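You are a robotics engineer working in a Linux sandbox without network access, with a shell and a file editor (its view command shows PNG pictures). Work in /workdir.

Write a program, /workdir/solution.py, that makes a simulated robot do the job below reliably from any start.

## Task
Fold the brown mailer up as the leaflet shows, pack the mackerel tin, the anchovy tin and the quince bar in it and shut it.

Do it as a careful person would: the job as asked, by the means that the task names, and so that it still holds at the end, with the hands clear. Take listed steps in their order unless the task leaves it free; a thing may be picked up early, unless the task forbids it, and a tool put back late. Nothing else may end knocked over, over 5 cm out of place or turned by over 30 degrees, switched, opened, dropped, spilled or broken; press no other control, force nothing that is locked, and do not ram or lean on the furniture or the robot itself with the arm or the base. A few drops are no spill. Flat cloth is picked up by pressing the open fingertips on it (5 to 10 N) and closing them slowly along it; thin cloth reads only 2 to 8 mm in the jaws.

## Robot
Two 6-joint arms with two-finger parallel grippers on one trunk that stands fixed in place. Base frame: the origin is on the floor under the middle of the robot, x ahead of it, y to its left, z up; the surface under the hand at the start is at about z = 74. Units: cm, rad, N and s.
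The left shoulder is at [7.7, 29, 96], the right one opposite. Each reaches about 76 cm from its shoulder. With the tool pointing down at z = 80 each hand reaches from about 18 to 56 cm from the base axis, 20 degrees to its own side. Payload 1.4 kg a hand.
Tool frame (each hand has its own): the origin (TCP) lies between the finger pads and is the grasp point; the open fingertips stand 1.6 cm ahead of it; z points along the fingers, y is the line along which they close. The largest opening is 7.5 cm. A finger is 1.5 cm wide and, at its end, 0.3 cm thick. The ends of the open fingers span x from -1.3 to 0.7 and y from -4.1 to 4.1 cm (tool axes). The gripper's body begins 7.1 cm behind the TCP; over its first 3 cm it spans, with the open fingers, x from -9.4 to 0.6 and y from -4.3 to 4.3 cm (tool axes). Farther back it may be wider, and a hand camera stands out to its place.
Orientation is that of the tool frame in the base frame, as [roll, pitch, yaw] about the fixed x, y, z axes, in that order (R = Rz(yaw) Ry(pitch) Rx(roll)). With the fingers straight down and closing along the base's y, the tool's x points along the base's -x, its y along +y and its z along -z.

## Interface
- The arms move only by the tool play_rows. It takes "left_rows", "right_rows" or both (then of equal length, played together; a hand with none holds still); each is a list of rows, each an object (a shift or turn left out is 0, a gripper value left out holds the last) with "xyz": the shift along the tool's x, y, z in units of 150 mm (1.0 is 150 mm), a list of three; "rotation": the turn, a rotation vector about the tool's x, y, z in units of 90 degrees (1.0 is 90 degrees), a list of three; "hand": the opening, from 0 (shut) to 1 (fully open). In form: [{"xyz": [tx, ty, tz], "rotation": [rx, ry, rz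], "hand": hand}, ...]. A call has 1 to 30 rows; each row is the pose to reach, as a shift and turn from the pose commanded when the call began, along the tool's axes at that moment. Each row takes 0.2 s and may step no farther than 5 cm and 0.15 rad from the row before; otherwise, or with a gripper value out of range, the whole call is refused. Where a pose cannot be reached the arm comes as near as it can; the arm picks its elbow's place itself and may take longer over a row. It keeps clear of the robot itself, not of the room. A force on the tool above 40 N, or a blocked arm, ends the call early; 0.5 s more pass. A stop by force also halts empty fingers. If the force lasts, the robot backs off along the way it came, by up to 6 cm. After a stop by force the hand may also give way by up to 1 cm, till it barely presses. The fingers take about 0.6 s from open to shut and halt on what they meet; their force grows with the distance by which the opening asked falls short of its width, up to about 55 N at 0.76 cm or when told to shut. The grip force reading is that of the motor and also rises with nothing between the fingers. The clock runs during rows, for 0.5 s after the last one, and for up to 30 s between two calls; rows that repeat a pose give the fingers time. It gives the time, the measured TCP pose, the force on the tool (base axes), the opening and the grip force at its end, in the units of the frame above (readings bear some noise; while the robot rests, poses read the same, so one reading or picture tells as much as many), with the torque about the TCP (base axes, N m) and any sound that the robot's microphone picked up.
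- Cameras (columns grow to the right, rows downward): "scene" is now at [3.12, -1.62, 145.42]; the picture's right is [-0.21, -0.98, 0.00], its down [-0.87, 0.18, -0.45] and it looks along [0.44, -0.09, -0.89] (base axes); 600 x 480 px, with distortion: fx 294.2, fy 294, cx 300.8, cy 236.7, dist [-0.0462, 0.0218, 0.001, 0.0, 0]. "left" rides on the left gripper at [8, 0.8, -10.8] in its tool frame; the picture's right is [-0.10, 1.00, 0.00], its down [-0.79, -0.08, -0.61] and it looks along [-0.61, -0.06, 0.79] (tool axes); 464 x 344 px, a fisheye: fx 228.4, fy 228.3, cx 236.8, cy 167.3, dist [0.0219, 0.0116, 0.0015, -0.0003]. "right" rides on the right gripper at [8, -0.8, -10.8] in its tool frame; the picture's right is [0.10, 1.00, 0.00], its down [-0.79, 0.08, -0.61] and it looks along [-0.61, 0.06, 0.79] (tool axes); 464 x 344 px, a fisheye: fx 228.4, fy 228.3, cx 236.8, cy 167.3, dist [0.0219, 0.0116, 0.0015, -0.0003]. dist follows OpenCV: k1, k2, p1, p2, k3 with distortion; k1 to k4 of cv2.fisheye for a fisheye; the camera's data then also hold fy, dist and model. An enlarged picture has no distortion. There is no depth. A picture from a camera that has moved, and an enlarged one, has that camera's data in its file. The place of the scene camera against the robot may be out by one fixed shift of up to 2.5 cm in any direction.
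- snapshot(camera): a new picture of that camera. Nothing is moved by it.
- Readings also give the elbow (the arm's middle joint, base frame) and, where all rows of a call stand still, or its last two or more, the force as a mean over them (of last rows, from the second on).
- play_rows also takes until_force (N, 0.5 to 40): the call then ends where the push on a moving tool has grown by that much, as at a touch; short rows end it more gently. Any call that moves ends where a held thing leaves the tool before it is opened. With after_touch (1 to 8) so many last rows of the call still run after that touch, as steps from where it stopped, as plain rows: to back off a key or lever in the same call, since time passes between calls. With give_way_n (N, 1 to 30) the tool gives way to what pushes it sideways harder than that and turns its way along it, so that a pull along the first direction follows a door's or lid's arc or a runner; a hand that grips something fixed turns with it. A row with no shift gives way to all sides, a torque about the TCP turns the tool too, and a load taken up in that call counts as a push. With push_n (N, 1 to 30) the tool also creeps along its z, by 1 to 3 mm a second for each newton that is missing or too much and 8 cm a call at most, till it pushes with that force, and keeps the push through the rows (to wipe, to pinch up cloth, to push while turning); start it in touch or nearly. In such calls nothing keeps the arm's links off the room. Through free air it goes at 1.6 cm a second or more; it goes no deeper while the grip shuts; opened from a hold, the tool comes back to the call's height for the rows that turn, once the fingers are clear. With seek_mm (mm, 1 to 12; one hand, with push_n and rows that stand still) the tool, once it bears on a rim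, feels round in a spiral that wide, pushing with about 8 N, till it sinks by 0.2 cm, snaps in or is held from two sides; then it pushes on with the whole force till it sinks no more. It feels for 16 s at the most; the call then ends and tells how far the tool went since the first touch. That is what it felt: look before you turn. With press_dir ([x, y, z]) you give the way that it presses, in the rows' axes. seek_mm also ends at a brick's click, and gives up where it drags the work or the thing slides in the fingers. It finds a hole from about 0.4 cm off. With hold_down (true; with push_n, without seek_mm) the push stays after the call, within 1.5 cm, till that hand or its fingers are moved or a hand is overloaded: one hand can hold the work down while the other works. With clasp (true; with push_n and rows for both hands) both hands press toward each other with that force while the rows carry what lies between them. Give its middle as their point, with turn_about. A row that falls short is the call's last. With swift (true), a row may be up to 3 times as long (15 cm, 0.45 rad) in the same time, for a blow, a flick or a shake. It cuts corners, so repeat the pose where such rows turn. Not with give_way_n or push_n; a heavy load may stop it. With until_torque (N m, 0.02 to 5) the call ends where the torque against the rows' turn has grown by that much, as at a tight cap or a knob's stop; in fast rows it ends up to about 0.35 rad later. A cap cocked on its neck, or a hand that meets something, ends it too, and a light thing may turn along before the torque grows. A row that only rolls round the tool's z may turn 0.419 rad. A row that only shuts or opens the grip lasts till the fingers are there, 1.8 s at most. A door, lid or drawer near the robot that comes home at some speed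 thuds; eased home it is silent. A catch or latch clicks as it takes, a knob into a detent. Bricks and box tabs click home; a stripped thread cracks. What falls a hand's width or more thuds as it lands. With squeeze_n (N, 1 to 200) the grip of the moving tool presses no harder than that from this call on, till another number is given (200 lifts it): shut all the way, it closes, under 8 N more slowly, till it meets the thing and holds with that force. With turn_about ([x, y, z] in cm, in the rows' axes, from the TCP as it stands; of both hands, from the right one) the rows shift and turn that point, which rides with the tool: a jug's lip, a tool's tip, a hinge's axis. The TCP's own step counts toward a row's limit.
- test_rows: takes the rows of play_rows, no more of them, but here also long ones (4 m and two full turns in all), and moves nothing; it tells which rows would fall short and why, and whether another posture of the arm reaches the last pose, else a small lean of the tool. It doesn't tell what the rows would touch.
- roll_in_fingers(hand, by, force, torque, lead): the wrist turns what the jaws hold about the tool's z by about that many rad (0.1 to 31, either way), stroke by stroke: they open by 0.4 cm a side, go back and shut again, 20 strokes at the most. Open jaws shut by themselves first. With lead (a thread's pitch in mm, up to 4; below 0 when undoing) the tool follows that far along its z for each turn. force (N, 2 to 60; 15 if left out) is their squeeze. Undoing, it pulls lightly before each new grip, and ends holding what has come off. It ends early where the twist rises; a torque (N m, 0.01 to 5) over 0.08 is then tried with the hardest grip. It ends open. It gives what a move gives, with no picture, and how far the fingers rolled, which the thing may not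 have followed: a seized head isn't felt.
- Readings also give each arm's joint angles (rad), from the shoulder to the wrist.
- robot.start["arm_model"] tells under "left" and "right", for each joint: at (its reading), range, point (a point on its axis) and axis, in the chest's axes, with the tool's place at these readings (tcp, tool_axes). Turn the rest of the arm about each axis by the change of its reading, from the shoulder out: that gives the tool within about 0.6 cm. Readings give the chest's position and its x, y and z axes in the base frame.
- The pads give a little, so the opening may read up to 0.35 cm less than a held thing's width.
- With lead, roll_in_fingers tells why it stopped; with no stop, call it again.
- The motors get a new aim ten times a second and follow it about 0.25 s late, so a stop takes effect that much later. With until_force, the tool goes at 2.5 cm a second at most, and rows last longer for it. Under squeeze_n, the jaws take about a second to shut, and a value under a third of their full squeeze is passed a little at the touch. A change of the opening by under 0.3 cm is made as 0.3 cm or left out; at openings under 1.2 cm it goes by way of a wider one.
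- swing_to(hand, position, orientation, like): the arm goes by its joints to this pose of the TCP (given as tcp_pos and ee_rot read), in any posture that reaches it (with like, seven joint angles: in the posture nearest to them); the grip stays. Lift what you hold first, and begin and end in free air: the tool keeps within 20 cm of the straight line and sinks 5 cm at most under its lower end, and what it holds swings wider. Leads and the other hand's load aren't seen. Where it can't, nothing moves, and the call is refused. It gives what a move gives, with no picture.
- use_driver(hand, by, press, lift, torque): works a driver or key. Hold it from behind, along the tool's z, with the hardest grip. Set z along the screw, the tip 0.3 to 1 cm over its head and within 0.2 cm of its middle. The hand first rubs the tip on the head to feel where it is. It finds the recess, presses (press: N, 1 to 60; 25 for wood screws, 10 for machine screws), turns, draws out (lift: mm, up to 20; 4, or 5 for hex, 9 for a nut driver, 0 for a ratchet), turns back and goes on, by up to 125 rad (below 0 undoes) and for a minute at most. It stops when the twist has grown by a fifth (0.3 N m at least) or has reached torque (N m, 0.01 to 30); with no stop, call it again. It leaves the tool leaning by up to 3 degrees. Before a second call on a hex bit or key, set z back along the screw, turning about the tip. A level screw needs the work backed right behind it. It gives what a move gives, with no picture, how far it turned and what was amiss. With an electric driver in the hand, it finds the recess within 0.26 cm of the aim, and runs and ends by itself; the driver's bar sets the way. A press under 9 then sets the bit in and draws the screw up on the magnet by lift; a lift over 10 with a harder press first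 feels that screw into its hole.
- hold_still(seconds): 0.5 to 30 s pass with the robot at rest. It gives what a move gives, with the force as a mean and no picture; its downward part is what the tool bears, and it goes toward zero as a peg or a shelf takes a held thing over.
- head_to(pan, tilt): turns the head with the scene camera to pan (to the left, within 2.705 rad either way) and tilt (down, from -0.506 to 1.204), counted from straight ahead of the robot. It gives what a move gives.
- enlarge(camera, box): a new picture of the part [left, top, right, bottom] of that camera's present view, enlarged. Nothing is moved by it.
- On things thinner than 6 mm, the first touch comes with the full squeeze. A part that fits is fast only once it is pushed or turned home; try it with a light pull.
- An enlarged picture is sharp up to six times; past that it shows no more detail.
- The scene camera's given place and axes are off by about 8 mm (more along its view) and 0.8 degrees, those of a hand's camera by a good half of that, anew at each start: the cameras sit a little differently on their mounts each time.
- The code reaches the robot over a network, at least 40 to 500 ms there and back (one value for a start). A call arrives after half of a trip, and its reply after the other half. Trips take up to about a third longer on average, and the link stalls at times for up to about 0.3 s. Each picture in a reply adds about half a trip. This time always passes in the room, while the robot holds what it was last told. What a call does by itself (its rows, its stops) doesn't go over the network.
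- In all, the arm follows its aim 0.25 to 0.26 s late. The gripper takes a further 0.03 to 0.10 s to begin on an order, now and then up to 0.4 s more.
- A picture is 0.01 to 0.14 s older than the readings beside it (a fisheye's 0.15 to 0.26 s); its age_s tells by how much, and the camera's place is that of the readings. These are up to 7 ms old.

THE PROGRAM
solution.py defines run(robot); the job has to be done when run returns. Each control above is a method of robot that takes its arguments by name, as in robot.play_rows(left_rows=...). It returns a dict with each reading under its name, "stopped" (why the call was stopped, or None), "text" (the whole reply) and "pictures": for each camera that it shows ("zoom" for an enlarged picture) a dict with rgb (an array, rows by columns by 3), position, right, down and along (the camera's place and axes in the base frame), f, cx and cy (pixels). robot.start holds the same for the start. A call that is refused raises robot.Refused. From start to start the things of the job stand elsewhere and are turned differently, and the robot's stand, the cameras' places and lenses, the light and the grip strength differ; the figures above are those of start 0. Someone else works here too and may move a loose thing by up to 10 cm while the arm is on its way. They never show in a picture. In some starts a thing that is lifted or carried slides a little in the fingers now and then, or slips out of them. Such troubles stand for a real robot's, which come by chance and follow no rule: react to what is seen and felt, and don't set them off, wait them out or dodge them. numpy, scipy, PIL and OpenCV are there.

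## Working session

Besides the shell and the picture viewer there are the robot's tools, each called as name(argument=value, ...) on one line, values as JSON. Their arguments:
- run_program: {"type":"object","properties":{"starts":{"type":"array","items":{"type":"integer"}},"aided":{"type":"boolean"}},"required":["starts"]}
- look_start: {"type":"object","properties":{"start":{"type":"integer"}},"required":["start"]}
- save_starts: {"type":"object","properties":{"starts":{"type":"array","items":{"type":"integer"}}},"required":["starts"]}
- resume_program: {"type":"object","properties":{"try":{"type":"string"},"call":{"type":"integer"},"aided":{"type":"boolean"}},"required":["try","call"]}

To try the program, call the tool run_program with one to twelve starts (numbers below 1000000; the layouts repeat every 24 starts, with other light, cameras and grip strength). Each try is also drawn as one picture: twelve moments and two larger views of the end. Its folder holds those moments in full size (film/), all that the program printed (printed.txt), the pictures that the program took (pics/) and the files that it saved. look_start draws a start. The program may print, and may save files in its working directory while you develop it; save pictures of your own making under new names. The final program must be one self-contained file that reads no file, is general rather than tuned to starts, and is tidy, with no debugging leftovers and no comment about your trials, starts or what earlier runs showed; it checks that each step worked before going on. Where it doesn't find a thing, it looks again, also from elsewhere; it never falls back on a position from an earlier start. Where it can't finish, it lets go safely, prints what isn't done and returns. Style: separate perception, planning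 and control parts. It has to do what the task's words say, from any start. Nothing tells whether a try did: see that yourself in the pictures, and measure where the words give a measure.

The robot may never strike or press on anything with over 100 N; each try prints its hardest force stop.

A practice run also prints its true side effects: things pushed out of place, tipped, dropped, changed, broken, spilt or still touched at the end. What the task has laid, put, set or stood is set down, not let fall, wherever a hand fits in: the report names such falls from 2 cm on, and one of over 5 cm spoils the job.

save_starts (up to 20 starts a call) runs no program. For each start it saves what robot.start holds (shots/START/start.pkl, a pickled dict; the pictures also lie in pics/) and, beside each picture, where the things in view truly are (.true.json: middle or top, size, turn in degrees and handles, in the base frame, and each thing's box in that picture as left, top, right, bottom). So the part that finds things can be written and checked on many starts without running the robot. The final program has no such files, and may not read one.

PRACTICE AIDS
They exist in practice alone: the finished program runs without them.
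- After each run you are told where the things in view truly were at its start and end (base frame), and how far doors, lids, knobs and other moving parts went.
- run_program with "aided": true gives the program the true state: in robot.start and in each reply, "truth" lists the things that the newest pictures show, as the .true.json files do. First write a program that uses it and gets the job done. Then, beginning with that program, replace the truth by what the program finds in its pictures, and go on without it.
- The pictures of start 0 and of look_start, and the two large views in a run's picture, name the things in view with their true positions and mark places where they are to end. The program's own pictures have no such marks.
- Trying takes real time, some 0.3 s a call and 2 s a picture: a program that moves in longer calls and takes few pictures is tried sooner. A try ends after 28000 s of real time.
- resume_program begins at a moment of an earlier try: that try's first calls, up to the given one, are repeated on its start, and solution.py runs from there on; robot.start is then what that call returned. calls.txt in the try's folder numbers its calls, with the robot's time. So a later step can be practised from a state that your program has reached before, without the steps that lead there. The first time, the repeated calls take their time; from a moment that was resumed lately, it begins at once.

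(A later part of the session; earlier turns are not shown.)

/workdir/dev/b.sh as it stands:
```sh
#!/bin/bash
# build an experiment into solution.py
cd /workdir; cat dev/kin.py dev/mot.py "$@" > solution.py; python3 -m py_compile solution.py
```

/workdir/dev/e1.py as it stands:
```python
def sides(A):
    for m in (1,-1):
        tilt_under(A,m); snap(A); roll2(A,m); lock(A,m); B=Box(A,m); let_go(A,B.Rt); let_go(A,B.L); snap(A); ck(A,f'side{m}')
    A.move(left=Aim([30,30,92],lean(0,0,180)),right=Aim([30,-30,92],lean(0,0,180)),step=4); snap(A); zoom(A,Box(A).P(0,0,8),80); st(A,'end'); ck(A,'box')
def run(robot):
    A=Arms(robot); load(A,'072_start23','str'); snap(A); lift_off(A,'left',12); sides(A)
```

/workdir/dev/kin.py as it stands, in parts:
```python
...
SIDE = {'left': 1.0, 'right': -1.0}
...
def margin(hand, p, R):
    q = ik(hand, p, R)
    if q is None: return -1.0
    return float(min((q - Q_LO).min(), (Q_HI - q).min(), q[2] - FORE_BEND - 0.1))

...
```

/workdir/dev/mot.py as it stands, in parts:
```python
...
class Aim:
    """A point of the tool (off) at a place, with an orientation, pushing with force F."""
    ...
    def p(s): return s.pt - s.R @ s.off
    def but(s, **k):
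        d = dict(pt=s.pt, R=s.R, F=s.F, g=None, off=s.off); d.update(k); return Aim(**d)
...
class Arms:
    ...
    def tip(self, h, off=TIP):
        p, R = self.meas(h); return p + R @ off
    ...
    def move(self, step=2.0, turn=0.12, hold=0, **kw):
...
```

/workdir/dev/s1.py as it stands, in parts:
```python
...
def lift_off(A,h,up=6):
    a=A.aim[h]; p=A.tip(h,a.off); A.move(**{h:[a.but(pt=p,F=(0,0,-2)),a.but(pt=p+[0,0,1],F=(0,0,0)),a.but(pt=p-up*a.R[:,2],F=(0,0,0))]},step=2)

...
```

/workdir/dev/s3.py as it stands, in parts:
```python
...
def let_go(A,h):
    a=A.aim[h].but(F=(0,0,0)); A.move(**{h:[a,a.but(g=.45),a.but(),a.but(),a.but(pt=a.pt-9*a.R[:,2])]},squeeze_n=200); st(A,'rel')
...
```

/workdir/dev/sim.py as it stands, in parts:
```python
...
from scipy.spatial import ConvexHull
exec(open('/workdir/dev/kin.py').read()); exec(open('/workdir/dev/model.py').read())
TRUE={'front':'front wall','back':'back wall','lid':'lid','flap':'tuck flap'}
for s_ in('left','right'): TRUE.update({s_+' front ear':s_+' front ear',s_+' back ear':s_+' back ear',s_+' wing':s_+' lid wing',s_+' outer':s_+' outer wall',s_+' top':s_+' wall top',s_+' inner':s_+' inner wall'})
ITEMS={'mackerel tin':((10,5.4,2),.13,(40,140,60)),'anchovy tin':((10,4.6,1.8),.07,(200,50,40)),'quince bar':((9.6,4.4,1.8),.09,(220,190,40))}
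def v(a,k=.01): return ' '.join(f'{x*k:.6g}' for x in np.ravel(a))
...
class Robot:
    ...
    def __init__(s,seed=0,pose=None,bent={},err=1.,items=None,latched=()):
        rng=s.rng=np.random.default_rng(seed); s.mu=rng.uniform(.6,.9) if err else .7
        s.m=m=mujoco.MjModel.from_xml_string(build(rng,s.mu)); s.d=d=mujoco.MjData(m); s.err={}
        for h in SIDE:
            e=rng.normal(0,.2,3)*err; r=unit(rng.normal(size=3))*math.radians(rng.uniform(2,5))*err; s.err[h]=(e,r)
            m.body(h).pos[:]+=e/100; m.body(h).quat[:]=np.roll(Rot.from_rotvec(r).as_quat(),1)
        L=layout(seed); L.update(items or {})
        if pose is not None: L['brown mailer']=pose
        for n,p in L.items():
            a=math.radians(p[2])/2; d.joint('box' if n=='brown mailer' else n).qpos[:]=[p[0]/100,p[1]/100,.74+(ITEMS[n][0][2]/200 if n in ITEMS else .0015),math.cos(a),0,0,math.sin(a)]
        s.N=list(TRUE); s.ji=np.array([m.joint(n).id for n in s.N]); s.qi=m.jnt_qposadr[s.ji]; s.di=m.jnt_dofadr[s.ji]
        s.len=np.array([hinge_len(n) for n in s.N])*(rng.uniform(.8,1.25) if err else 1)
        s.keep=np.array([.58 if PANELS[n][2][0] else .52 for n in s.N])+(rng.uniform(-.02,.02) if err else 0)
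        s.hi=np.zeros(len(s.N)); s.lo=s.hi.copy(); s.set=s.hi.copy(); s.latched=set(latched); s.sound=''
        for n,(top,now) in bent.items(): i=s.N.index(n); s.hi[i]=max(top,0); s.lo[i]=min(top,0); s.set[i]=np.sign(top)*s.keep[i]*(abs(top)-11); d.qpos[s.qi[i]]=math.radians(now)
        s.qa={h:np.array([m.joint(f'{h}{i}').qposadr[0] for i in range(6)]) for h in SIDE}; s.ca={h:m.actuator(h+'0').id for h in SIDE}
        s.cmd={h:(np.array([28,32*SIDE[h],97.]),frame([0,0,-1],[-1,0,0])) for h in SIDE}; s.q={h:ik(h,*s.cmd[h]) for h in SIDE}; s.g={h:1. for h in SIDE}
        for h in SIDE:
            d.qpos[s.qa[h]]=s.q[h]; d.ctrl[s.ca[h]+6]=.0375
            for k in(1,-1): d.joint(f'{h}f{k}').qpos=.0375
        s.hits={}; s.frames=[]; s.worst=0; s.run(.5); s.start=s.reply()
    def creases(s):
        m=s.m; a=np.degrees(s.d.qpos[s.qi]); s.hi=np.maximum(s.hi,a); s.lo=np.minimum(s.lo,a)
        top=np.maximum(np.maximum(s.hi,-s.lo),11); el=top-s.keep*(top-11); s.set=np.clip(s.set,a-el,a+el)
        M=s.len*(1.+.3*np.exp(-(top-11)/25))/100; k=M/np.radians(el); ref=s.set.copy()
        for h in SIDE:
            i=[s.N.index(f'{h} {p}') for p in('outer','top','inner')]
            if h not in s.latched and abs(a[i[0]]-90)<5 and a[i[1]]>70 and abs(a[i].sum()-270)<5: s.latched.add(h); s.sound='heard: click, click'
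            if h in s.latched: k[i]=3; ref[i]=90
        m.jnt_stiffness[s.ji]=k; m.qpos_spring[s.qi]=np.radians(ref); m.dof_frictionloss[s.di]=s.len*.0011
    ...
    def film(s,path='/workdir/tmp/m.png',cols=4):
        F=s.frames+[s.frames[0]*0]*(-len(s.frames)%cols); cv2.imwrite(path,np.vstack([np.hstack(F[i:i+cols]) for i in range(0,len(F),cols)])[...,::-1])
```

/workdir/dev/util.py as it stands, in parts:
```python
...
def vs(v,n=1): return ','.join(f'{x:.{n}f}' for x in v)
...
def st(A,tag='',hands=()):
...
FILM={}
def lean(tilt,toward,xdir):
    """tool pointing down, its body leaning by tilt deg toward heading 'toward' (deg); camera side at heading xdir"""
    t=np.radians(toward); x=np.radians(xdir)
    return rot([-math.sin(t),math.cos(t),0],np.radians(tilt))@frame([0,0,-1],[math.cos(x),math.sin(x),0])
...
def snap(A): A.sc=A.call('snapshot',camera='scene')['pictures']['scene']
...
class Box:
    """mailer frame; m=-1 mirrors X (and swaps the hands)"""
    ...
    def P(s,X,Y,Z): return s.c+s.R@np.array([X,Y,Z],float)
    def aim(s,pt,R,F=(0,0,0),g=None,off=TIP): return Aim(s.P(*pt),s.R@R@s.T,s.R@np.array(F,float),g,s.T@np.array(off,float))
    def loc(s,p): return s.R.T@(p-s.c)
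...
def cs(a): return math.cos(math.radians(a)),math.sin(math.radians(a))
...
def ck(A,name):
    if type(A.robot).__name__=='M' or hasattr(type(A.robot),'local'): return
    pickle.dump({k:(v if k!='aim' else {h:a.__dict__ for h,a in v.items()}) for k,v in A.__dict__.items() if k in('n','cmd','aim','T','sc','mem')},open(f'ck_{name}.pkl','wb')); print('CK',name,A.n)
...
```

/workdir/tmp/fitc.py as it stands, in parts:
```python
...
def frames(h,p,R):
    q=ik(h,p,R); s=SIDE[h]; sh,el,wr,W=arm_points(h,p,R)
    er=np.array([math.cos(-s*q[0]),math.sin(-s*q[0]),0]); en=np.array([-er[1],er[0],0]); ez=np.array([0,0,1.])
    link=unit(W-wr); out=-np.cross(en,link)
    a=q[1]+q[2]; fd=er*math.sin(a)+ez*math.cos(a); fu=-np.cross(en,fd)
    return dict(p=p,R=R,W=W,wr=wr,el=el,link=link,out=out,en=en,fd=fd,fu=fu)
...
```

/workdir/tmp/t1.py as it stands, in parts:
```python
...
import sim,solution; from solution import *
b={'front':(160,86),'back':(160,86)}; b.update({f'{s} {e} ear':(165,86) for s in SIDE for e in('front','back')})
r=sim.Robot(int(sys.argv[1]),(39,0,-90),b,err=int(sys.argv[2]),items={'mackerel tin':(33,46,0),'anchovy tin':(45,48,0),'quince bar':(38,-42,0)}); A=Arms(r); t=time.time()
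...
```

View /workdir/tmp/m.png

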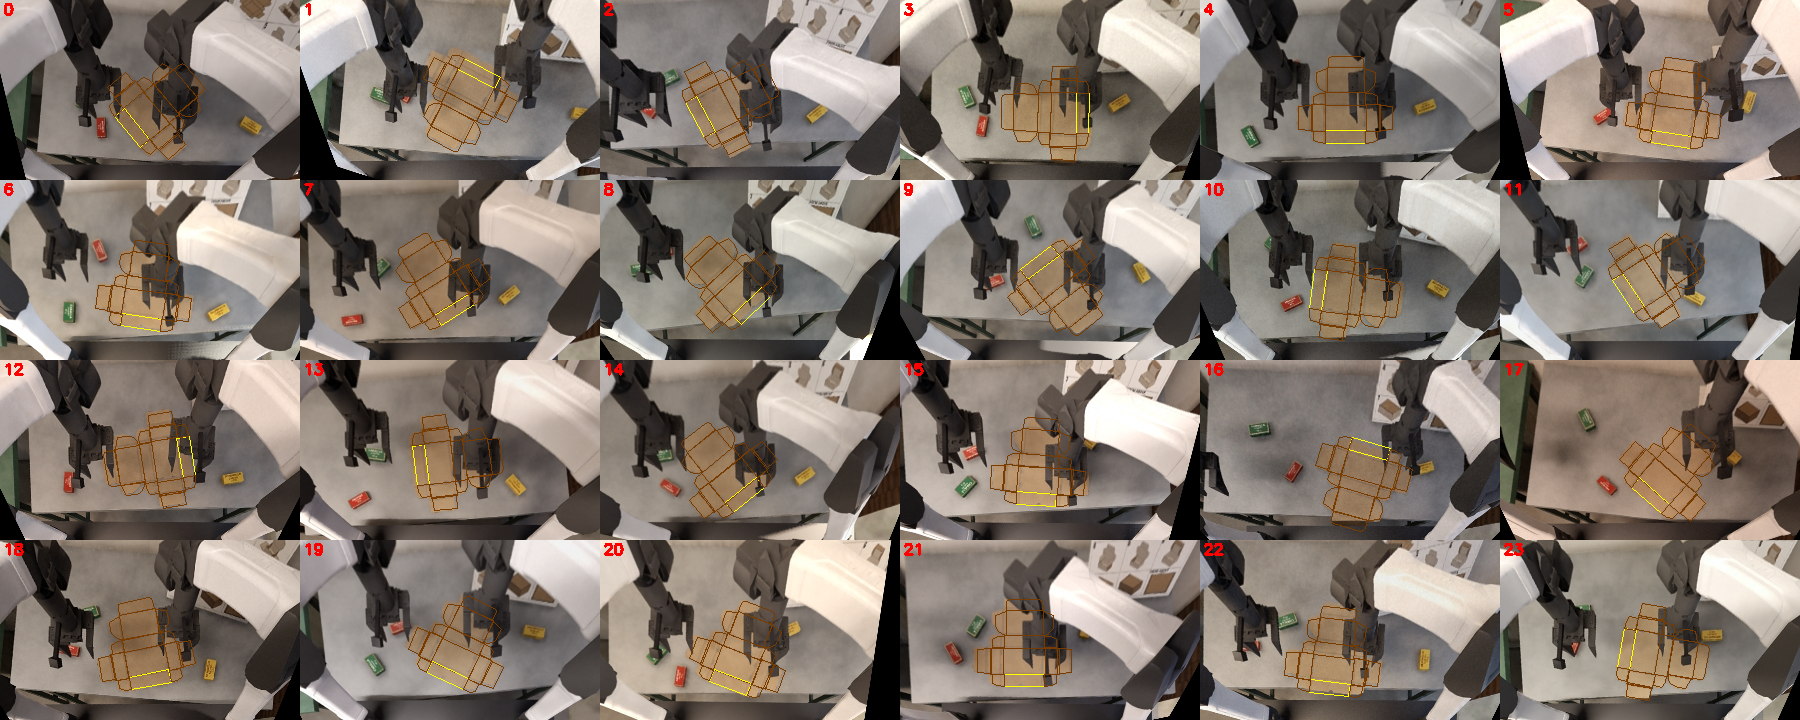

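```bash
cd /workdir; cat > dev/s4.py <<'EOF'
GOODS={'mackerel tin':(10,5.4,2,15),'anchovy tin':(10,4.6,1.8,15),'quince bar':(9.6,4.4,1.8,4.5)}
UP=np.array([0,0,1.])
def home(A,*hands): A.move(**{h:Aim([30,30*SIDE[h],92],lean(0,0,180)) for h in hands or SIDE},step=4,turn=.14)
def grasp_aim(h,x,y,yaw):
    best=max((Aim([x,y,74.3],lean(25,a,a)) for a in (yaw,yaw+180)),key=lambda a:margin(h,a.p,a.R))
    return best if margin(h,best.p,best.R)>.05 else None
def pick(A,name):
    t=A.T[name]; x,y=t['centre'][:2]; h='left' if y>0 else 'right'; a=grasp_aim(h,x,y,t['yaw'])
    A.move(**{h:[a.but(pt=a.pt+9*UP,g=1),a.but(pt=a.pt+3*UP)]},step=4,turn=.14); A.move(**{h:a.but(F=-2*UP)},step=1)
    A.move(**{h:[a.but(g=0)]*8},squeeze_n=GOODS[name][3]); z=A.tip(h)[2]-74; print(name,A.r[h+'_grip_width'],A.r[h+'_grasp_force'],z)
    A.move(**{h:[a.but(g=0)]*8}); print(name,A.r[h+'_grip_width'],A.r[h+'_grasp_force'],z)
    A.move(**{h:a.but(pt=a.pt+4*UP)},step=1.5)
    return h,z
def pack(A,name,X,floor):
    h,z=pick(A,name); B=Box(A); f=lambda X,Y,up,N=0,g=None:B.aim((X,Y,z+up),lean(25,-90,-90),(0,0,-N),g); s=-SIDE[h]
    A.move(**{h:[f(20*s,-1,4.5),f(16*s,-1,9),f(X,-.2,9)]},step=3); st(A,'over',[h])
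    A.move(**{h:[f(X,.1,6),f(X,.4,floor+1),f(X,.4,floor,3)]},step=1); st(A,'down',[h])
    g=(GOODS[name][1]+.9)/7.5
    A.move(**{h:[f(X,.4,floor,1,g)]*4+[f(X,.4,floor+3),f(X,-.5,10)]},step=2,squeeze_n=200); home(A,h); snap(A)
    t=A.T[name]; print(name,vs(Box(A).loc(np.array(t['centre']))),t['yaw'],t['tilt'])
def hold_front(A,m,X=-5):
    B=Box(A,m); o=B.L; f=lambda r,g=None,F=0:B.aim((X,-6.5,r),lean(28,180,180),(0,0,-F),g)
    A.move(**{o:[f(12,.5),f(8),f(3.5)]},step=3,turn=.14)
    A.move(**{o:[f(3.5,0)]*4+[f(3.5,F=10)]},squeeze_n=200); st(A,'held',[o])
def wing(A,m):
    B=Box(A,m); h=B.Rt
    def f(e,T=0,r=3.9,z=11):
        c,s=cs(e); out=np.array([s,c,0]); I=lambda *v:np.interp(e,[0,60,120,175],v)
        return B.aim(np.array([9.2+r*c,6.7-r*s,z])+.5*out,lean(I(45,45,50,60),I(10,-15,-50,-75),I(-85,-90,-85,-80)),-T*out,0)
    A.move(**{h:[f(0,r=11,z=15),f(-20,r=9,z=13),f(-35)]},step=3,turn=.14); st(A,'behind',[h])
    for part in ((-15,0,20,40),(60,80,100),(120,140,160),(175,185)):
        A.move(**{h:[f(e,3.5) for e in part]},step=1.5); st(A,part[-1],[h])
    A.move(**{h:[f(e) for e in (160,135,110,85)]+[f(70,r=9,z=14)]},step=2); st(A,'rel')
def lid_aim(B,a,v,T=0,N=0,X=5.5,off=0):
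    c,s=cs(a); n=np.array([0,c,s]); I=lambda *w:np.interp(a,[0,45,90],w)
    return B.aim(np.array([X,6.5-v*s,6.45+v*c])+(I(.7,.5,.3)+off)*n,lean(I(55,40,30),I(20,10,0),I(-65,-70,-70)),-T*n-N*UP,0)
def bend_lid(A):
    B=Box(A); h='right'
    A.move(right=[lid_aim(B,0,13,X=22),lid_aim(B,0,12,X=17,off=4),lid_aim(B,0,9,off=2)],step=3,turn=.14); st(A,'behind',[h])
    A.move(right=[lid_aim(B,a,9,3) for a in (0,10,20,30)],step=1.5); st(A,30,[h])
    a=A.aim['left'].but(F=(0,0,0)); A.move(right=lid_aim(B,30,9,2,1),left=[a,a.but(g=.4),a.but(),a.but(pt=a.pt-5*a.R[:,2]),a.but(pt=B.P(-12,-13,12))]); st(A,'free',[h])
    A.move(right=[lid_aim(B,a,9,1,2) for a in (40,50,60,70,80,88)],step=1.5); st(A,88,[h])
    A.move(right=[lid_aim(B,a,9) for a in (70,55,40)],step=2); st(A,'rel')
def tuck(A):
    B=Box(A); h='left'
    def f(ld,tk,r=4.3,T=0,X=-4.5,off=0,N=0):
        c,s=cs(ld); c2,s2=cs(ld+tk); n=np.array([0,c2,s2]); I=lambda *w:np.interp(ld+tk,[90,170],w)
        return B.aim(np.array([X,6.4-12.44*s-r*s2,6.45+12.44*c+r*c2])+(.45+off)*n,lean(I(25,45),I(180,235),I(200,200)),-T*n-N*UP,0)
    A.move(right=[lid_aim(B,45,3,off=1.5)],step=2); A.move(right=[lid_aim(B,a,3,1,N) for a,N in ((50,3),(70,6),(86,8))],step=.7); st(A,'pressed',['right'])
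    A.move(left=[f(75,0,off=6,X=-14),f(75,0,off=3),f(85,0,T=2)],step=3,turn=.14); st(A,'on',[h])
    for part in (((86,15),(86,30),(85,50)),((82,70),(77,82)),((70,90),(62,96),(57,103)),((57,112),)):
        A.move(left=[f(ld,tk,np.interp(tk,[0,90],[4,4]),4.5) for ld,tk in part],right=[lid_aim(B,ld,3,1,6) for ld,tk in part],step=1); st(A,part[-1],[h])
    A.move(left=[f(ld,tk,4,T,N=1) for ld,tk,T in((63,110,4),(69,105,3),(73,100,2))],right=lid_aim(B,80,3,1,10),step=.7); st(A,'in',[h])
    A.move(left=[f(73,98,3.5,off=2),f(65,60,5,off=2),f(65,0,-1.5,off=2)],step=2); st(A,'off')
    A.move(left=[f(a,0,-1.5,N=N) for a,N in((75,2),(85,5),(91,10))],step=1,hold=2); st(A,'shut',[h])
    lift_off(A,'right'); lift_off(A,'left'); home(A); st(A,'end')
def shut(A):
    for m in (-1,1):
        hold_front(A,m); wing(A,m); B=Box(A,m)
        if m<0: let_go(A,B.L); home(A); snap(A)
        ck(A,f'wing{m}')
    bend_lid(A); snap(A); ck(A,'lid'); tuck(A)
EOF
cat > tmp/t3.py <<'EOF'
import sys,time; sys.path[:0]=['/workdir','/workdir/dev']
import sim,solution; from solution import *
b={'front':(160,88),'back':(160,88)}; b.update({f'{s} {e} ear':(165,90) for s in SIDE for e in('front','back')}); b.update({f'{s} {e}':(100,90) for s in SIDE for e in('outer','top','inner')})
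r=sim.Robot(int(sys.argv[1]),(39,0,-90),b,err=float(sys.argv[2]),items={'mackerel tin':(39.4,3.3,0,.3),'anchovy tin':(39.4,-3.5,0,.3),'quince bar':(39.4,3.3,0,2.3)},latched=SIDE); A=Arms(r); t=time.time()
snap(A); FILM.update(az=245,el=20,scale=8,size=(300,260),at=(38,0,85))
try: shut(A)
except Exception as e: print(repr(e))
r.frames=r.frames[7:]; r.film(cols=6)
EOF
python - <<'EOF'
s=open('/workdir/dev/sim.py').read()
s=s.replace("(ITEMS[n][0][2]/200 if n in ITEMS else .0015)","(ITEMS[n][0][2]/200+sum(p[3:])/100 if n in ITEMS else .0015)").replace("k[i]=3; ref[i]=90","k[i]=3; ref[i]=(89.6,80.5,99)")
open('/workdir/dev/sim.py','w').write(s)
EOF
dev/b.sh dev/util.py dev/s[1-4].py dev/e1.py; python tmp/t3.py 0 0 | cut -c1-170
```

```text
3 held box 39.1,0.0,74.2 -90 t0 F=90 B=88 lfe=90 lbe=90 rfe=90 rbe=90 lo=90 lt=81 li=99 ro=90 rt=81 ri=99  |r 5.0,-6.4,3.9 F -1.3,0.5,-13.1 w0.25  
4 behind  |l -12.0,9.2,10.6 F -0.5,0.8,1.3  
5 40 B=91 Ld=7 lw=9  |l -12.7,5.6,10.9 F 3.4,-3.3,-0.9  
6 100 Ld=9 lw=53  |l -10.2,4.9,11.5 F 7.1,-0.0,-2.4  
7 160 box 39.5,-0.5,74.2 -93 t0 B=88 Ld=1 lw=96  |l -9.5,6.1,12.0 F 5.5,1.0,-0.5  
8 185 B=85 Ld=-2 lw=102  |l -9.5,7.2,12.0 F 4.5,2.4,-2.2  
9 rel box 39.2,-0.4,74.2 -91 t0 B=91 Ld=1 lw=53   
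10 rel   
14 held  |l -4.8,-6.4,4.2 F 1.3,0.8,-14.2 w0.25  
15 behind  |r 12.0,9.2,10.6 F 0.4,0.9,1.2  
16 40 box 38.7,-0.6,74.2 -92 t0 Ld=7 rw=8  |r 12.4,5.8,11.0 F -3.5,-2.7,-1.3  
17 100 Ld=10 rw=53  |r 9.9,5.4,11.7 F -7.0,0.2,-2.7  l.knob>flap:1
18 160 box 39.5,0.2,74.2 -88 t0 Ld=2 rw=98  |r 9.5,6.2,12.2 F -5.5,1.3,-0.7  
19 185 B=86 rw=104  |r 9.6,7.3,12.2 F -4.4,2.7,-2.6  
20 rel box 39.0,0.1,74.2 -91 t0 B=91 rw=54   
  !reach right [ 44.5 -21.5  93.3] [-0.07  0.91  0.96  1.62  0.7  -0.56]
  !reach right [ 46.4 -23.2  94.4] None
  !reach right [ 47.7 -21.6  94. ] None
  !reach right [ 49.1 -19.9  93.7] None
  !reach right [ 50.4 -18.3  93.4] None
  !reach right [ 50.1 -16.   92.8] None
  !reach right [ 49.7 -13.7  92.2] None
  !reach right [ 49.3 -11.4  91.6] None
  !reach right [48.9 -9.1 91. ] None
  !reach right [48.6 -6.8 90.4] None
  # 21 right hand out of reach row 3 [ 44.5 -21.5  93.3] [-0.07  0.91  0.96  1.62  0.7  -0.56]
RuntimeError('None')
```

```bash
cd /workdir; ls dev tmp | head -100; wc -l dev/*.py
```

```text
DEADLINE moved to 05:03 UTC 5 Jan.
run040 edge-lift battery: OPEN gripper lower pad, lean 8..14 with skew (side 7, yaw 10, either sign) 16/16; closed tip unreliable.
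run043: WORKS: edge_lift (open, N=8, tool barely rotating) to 54deg -> B rest 9; pinch front wall at lean 45 (grip reads 0.26 vs 0 empty), wrist-fold to 133 -> rest 67. Blank then tips onto lid side (base tilted 14). dev/s1.py has the steps; ck()/load() checkpoints in util.py; dev/mock.py x y yaw = offline reach check.
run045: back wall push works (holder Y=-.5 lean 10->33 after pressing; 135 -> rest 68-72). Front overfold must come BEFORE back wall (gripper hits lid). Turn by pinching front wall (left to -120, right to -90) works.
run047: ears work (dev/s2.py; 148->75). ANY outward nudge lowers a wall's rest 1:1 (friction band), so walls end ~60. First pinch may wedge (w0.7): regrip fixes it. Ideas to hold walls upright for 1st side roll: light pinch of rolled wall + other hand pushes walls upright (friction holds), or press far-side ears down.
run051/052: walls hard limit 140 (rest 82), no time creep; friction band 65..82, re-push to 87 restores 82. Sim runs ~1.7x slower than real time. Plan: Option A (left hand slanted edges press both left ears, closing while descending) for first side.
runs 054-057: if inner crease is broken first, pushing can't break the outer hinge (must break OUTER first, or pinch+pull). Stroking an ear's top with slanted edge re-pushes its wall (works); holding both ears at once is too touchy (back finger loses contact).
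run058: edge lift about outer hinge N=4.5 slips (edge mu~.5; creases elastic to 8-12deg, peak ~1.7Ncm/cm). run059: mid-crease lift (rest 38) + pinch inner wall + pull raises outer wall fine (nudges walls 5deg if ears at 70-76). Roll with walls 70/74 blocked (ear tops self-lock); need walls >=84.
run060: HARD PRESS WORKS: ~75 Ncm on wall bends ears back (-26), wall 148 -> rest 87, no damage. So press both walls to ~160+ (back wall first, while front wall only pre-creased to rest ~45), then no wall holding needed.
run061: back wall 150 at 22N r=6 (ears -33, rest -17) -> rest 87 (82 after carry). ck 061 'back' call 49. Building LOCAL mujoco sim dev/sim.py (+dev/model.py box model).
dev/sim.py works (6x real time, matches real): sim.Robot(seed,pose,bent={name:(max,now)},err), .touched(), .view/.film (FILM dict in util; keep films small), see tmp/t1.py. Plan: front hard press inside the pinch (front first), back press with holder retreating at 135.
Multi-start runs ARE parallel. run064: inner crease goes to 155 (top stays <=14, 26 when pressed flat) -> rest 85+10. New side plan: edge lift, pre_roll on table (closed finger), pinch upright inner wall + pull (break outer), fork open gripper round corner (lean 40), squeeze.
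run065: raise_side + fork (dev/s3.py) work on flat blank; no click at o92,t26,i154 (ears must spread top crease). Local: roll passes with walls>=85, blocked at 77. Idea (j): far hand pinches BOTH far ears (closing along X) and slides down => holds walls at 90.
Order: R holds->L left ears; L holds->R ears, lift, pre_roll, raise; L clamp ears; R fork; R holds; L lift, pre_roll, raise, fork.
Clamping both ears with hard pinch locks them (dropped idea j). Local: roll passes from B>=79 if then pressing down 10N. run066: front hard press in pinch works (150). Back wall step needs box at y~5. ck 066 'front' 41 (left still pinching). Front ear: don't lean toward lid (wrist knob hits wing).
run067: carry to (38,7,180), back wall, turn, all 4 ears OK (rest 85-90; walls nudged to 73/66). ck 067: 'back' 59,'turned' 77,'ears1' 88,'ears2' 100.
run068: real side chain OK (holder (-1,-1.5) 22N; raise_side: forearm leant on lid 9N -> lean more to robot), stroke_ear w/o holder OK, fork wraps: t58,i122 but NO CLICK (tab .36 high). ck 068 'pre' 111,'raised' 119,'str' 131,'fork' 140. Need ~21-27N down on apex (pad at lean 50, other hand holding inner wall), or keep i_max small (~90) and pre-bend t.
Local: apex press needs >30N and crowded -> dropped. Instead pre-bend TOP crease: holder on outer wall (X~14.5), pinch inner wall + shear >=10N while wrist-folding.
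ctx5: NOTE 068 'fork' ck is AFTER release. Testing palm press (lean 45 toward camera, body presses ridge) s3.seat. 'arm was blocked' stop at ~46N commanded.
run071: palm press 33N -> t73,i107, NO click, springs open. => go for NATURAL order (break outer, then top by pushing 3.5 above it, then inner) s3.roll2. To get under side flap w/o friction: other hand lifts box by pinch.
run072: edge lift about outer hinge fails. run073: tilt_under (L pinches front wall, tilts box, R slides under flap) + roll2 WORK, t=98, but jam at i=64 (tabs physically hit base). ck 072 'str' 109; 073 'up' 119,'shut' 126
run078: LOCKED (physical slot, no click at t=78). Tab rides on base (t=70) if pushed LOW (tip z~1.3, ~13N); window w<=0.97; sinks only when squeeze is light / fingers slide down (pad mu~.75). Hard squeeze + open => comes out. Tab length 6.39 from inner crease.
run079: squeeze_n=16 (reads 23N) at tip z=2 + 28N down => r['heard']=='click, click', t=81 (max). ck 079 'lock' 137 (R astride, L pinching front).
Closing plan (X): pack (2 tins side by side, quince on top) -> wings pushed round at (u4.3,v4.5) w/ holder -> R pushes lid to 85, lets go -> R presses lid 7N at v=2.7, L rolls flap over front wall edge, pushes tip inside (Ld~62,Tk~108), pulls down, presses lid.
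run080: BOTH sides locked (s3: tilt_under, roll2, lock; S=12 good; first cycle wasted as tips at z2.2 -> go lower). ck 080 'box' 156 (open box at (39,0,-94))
dev:
b.sh
e1.py
e2.py
e3.py
e4.py
e5.py
kin.py
mock.py
model.py
mont.py
mot.py
s1.py
s2.py
s3.py
s4.py
sim.py
util.py

tmp:
a.png
fitc.py
geo.py
idk.py
lay.py
leaf.png
m.png
m0.png
m1.png
plate.py
rect.png
rect.py
rect2.py
summ.py
t.py
t1.py
t2.py
t3.py
top.py
    6 dev/e1.py
    2 dev/e2.py
   19 dev/e3.py
   28 dev/e4.py
   13 dev/e5.py
  105 dev/kin.py
   36 dev/mock.py
   23 dev/model.py
   12 dev/mont.py
   93 dev/mot.py
  125 dev/s1.py
   24 dev/s2.py
   38 dev/s3.py
   62 dev/s4.py
  176 dev/sim.py
   65 dev/util.py
  827 total
```

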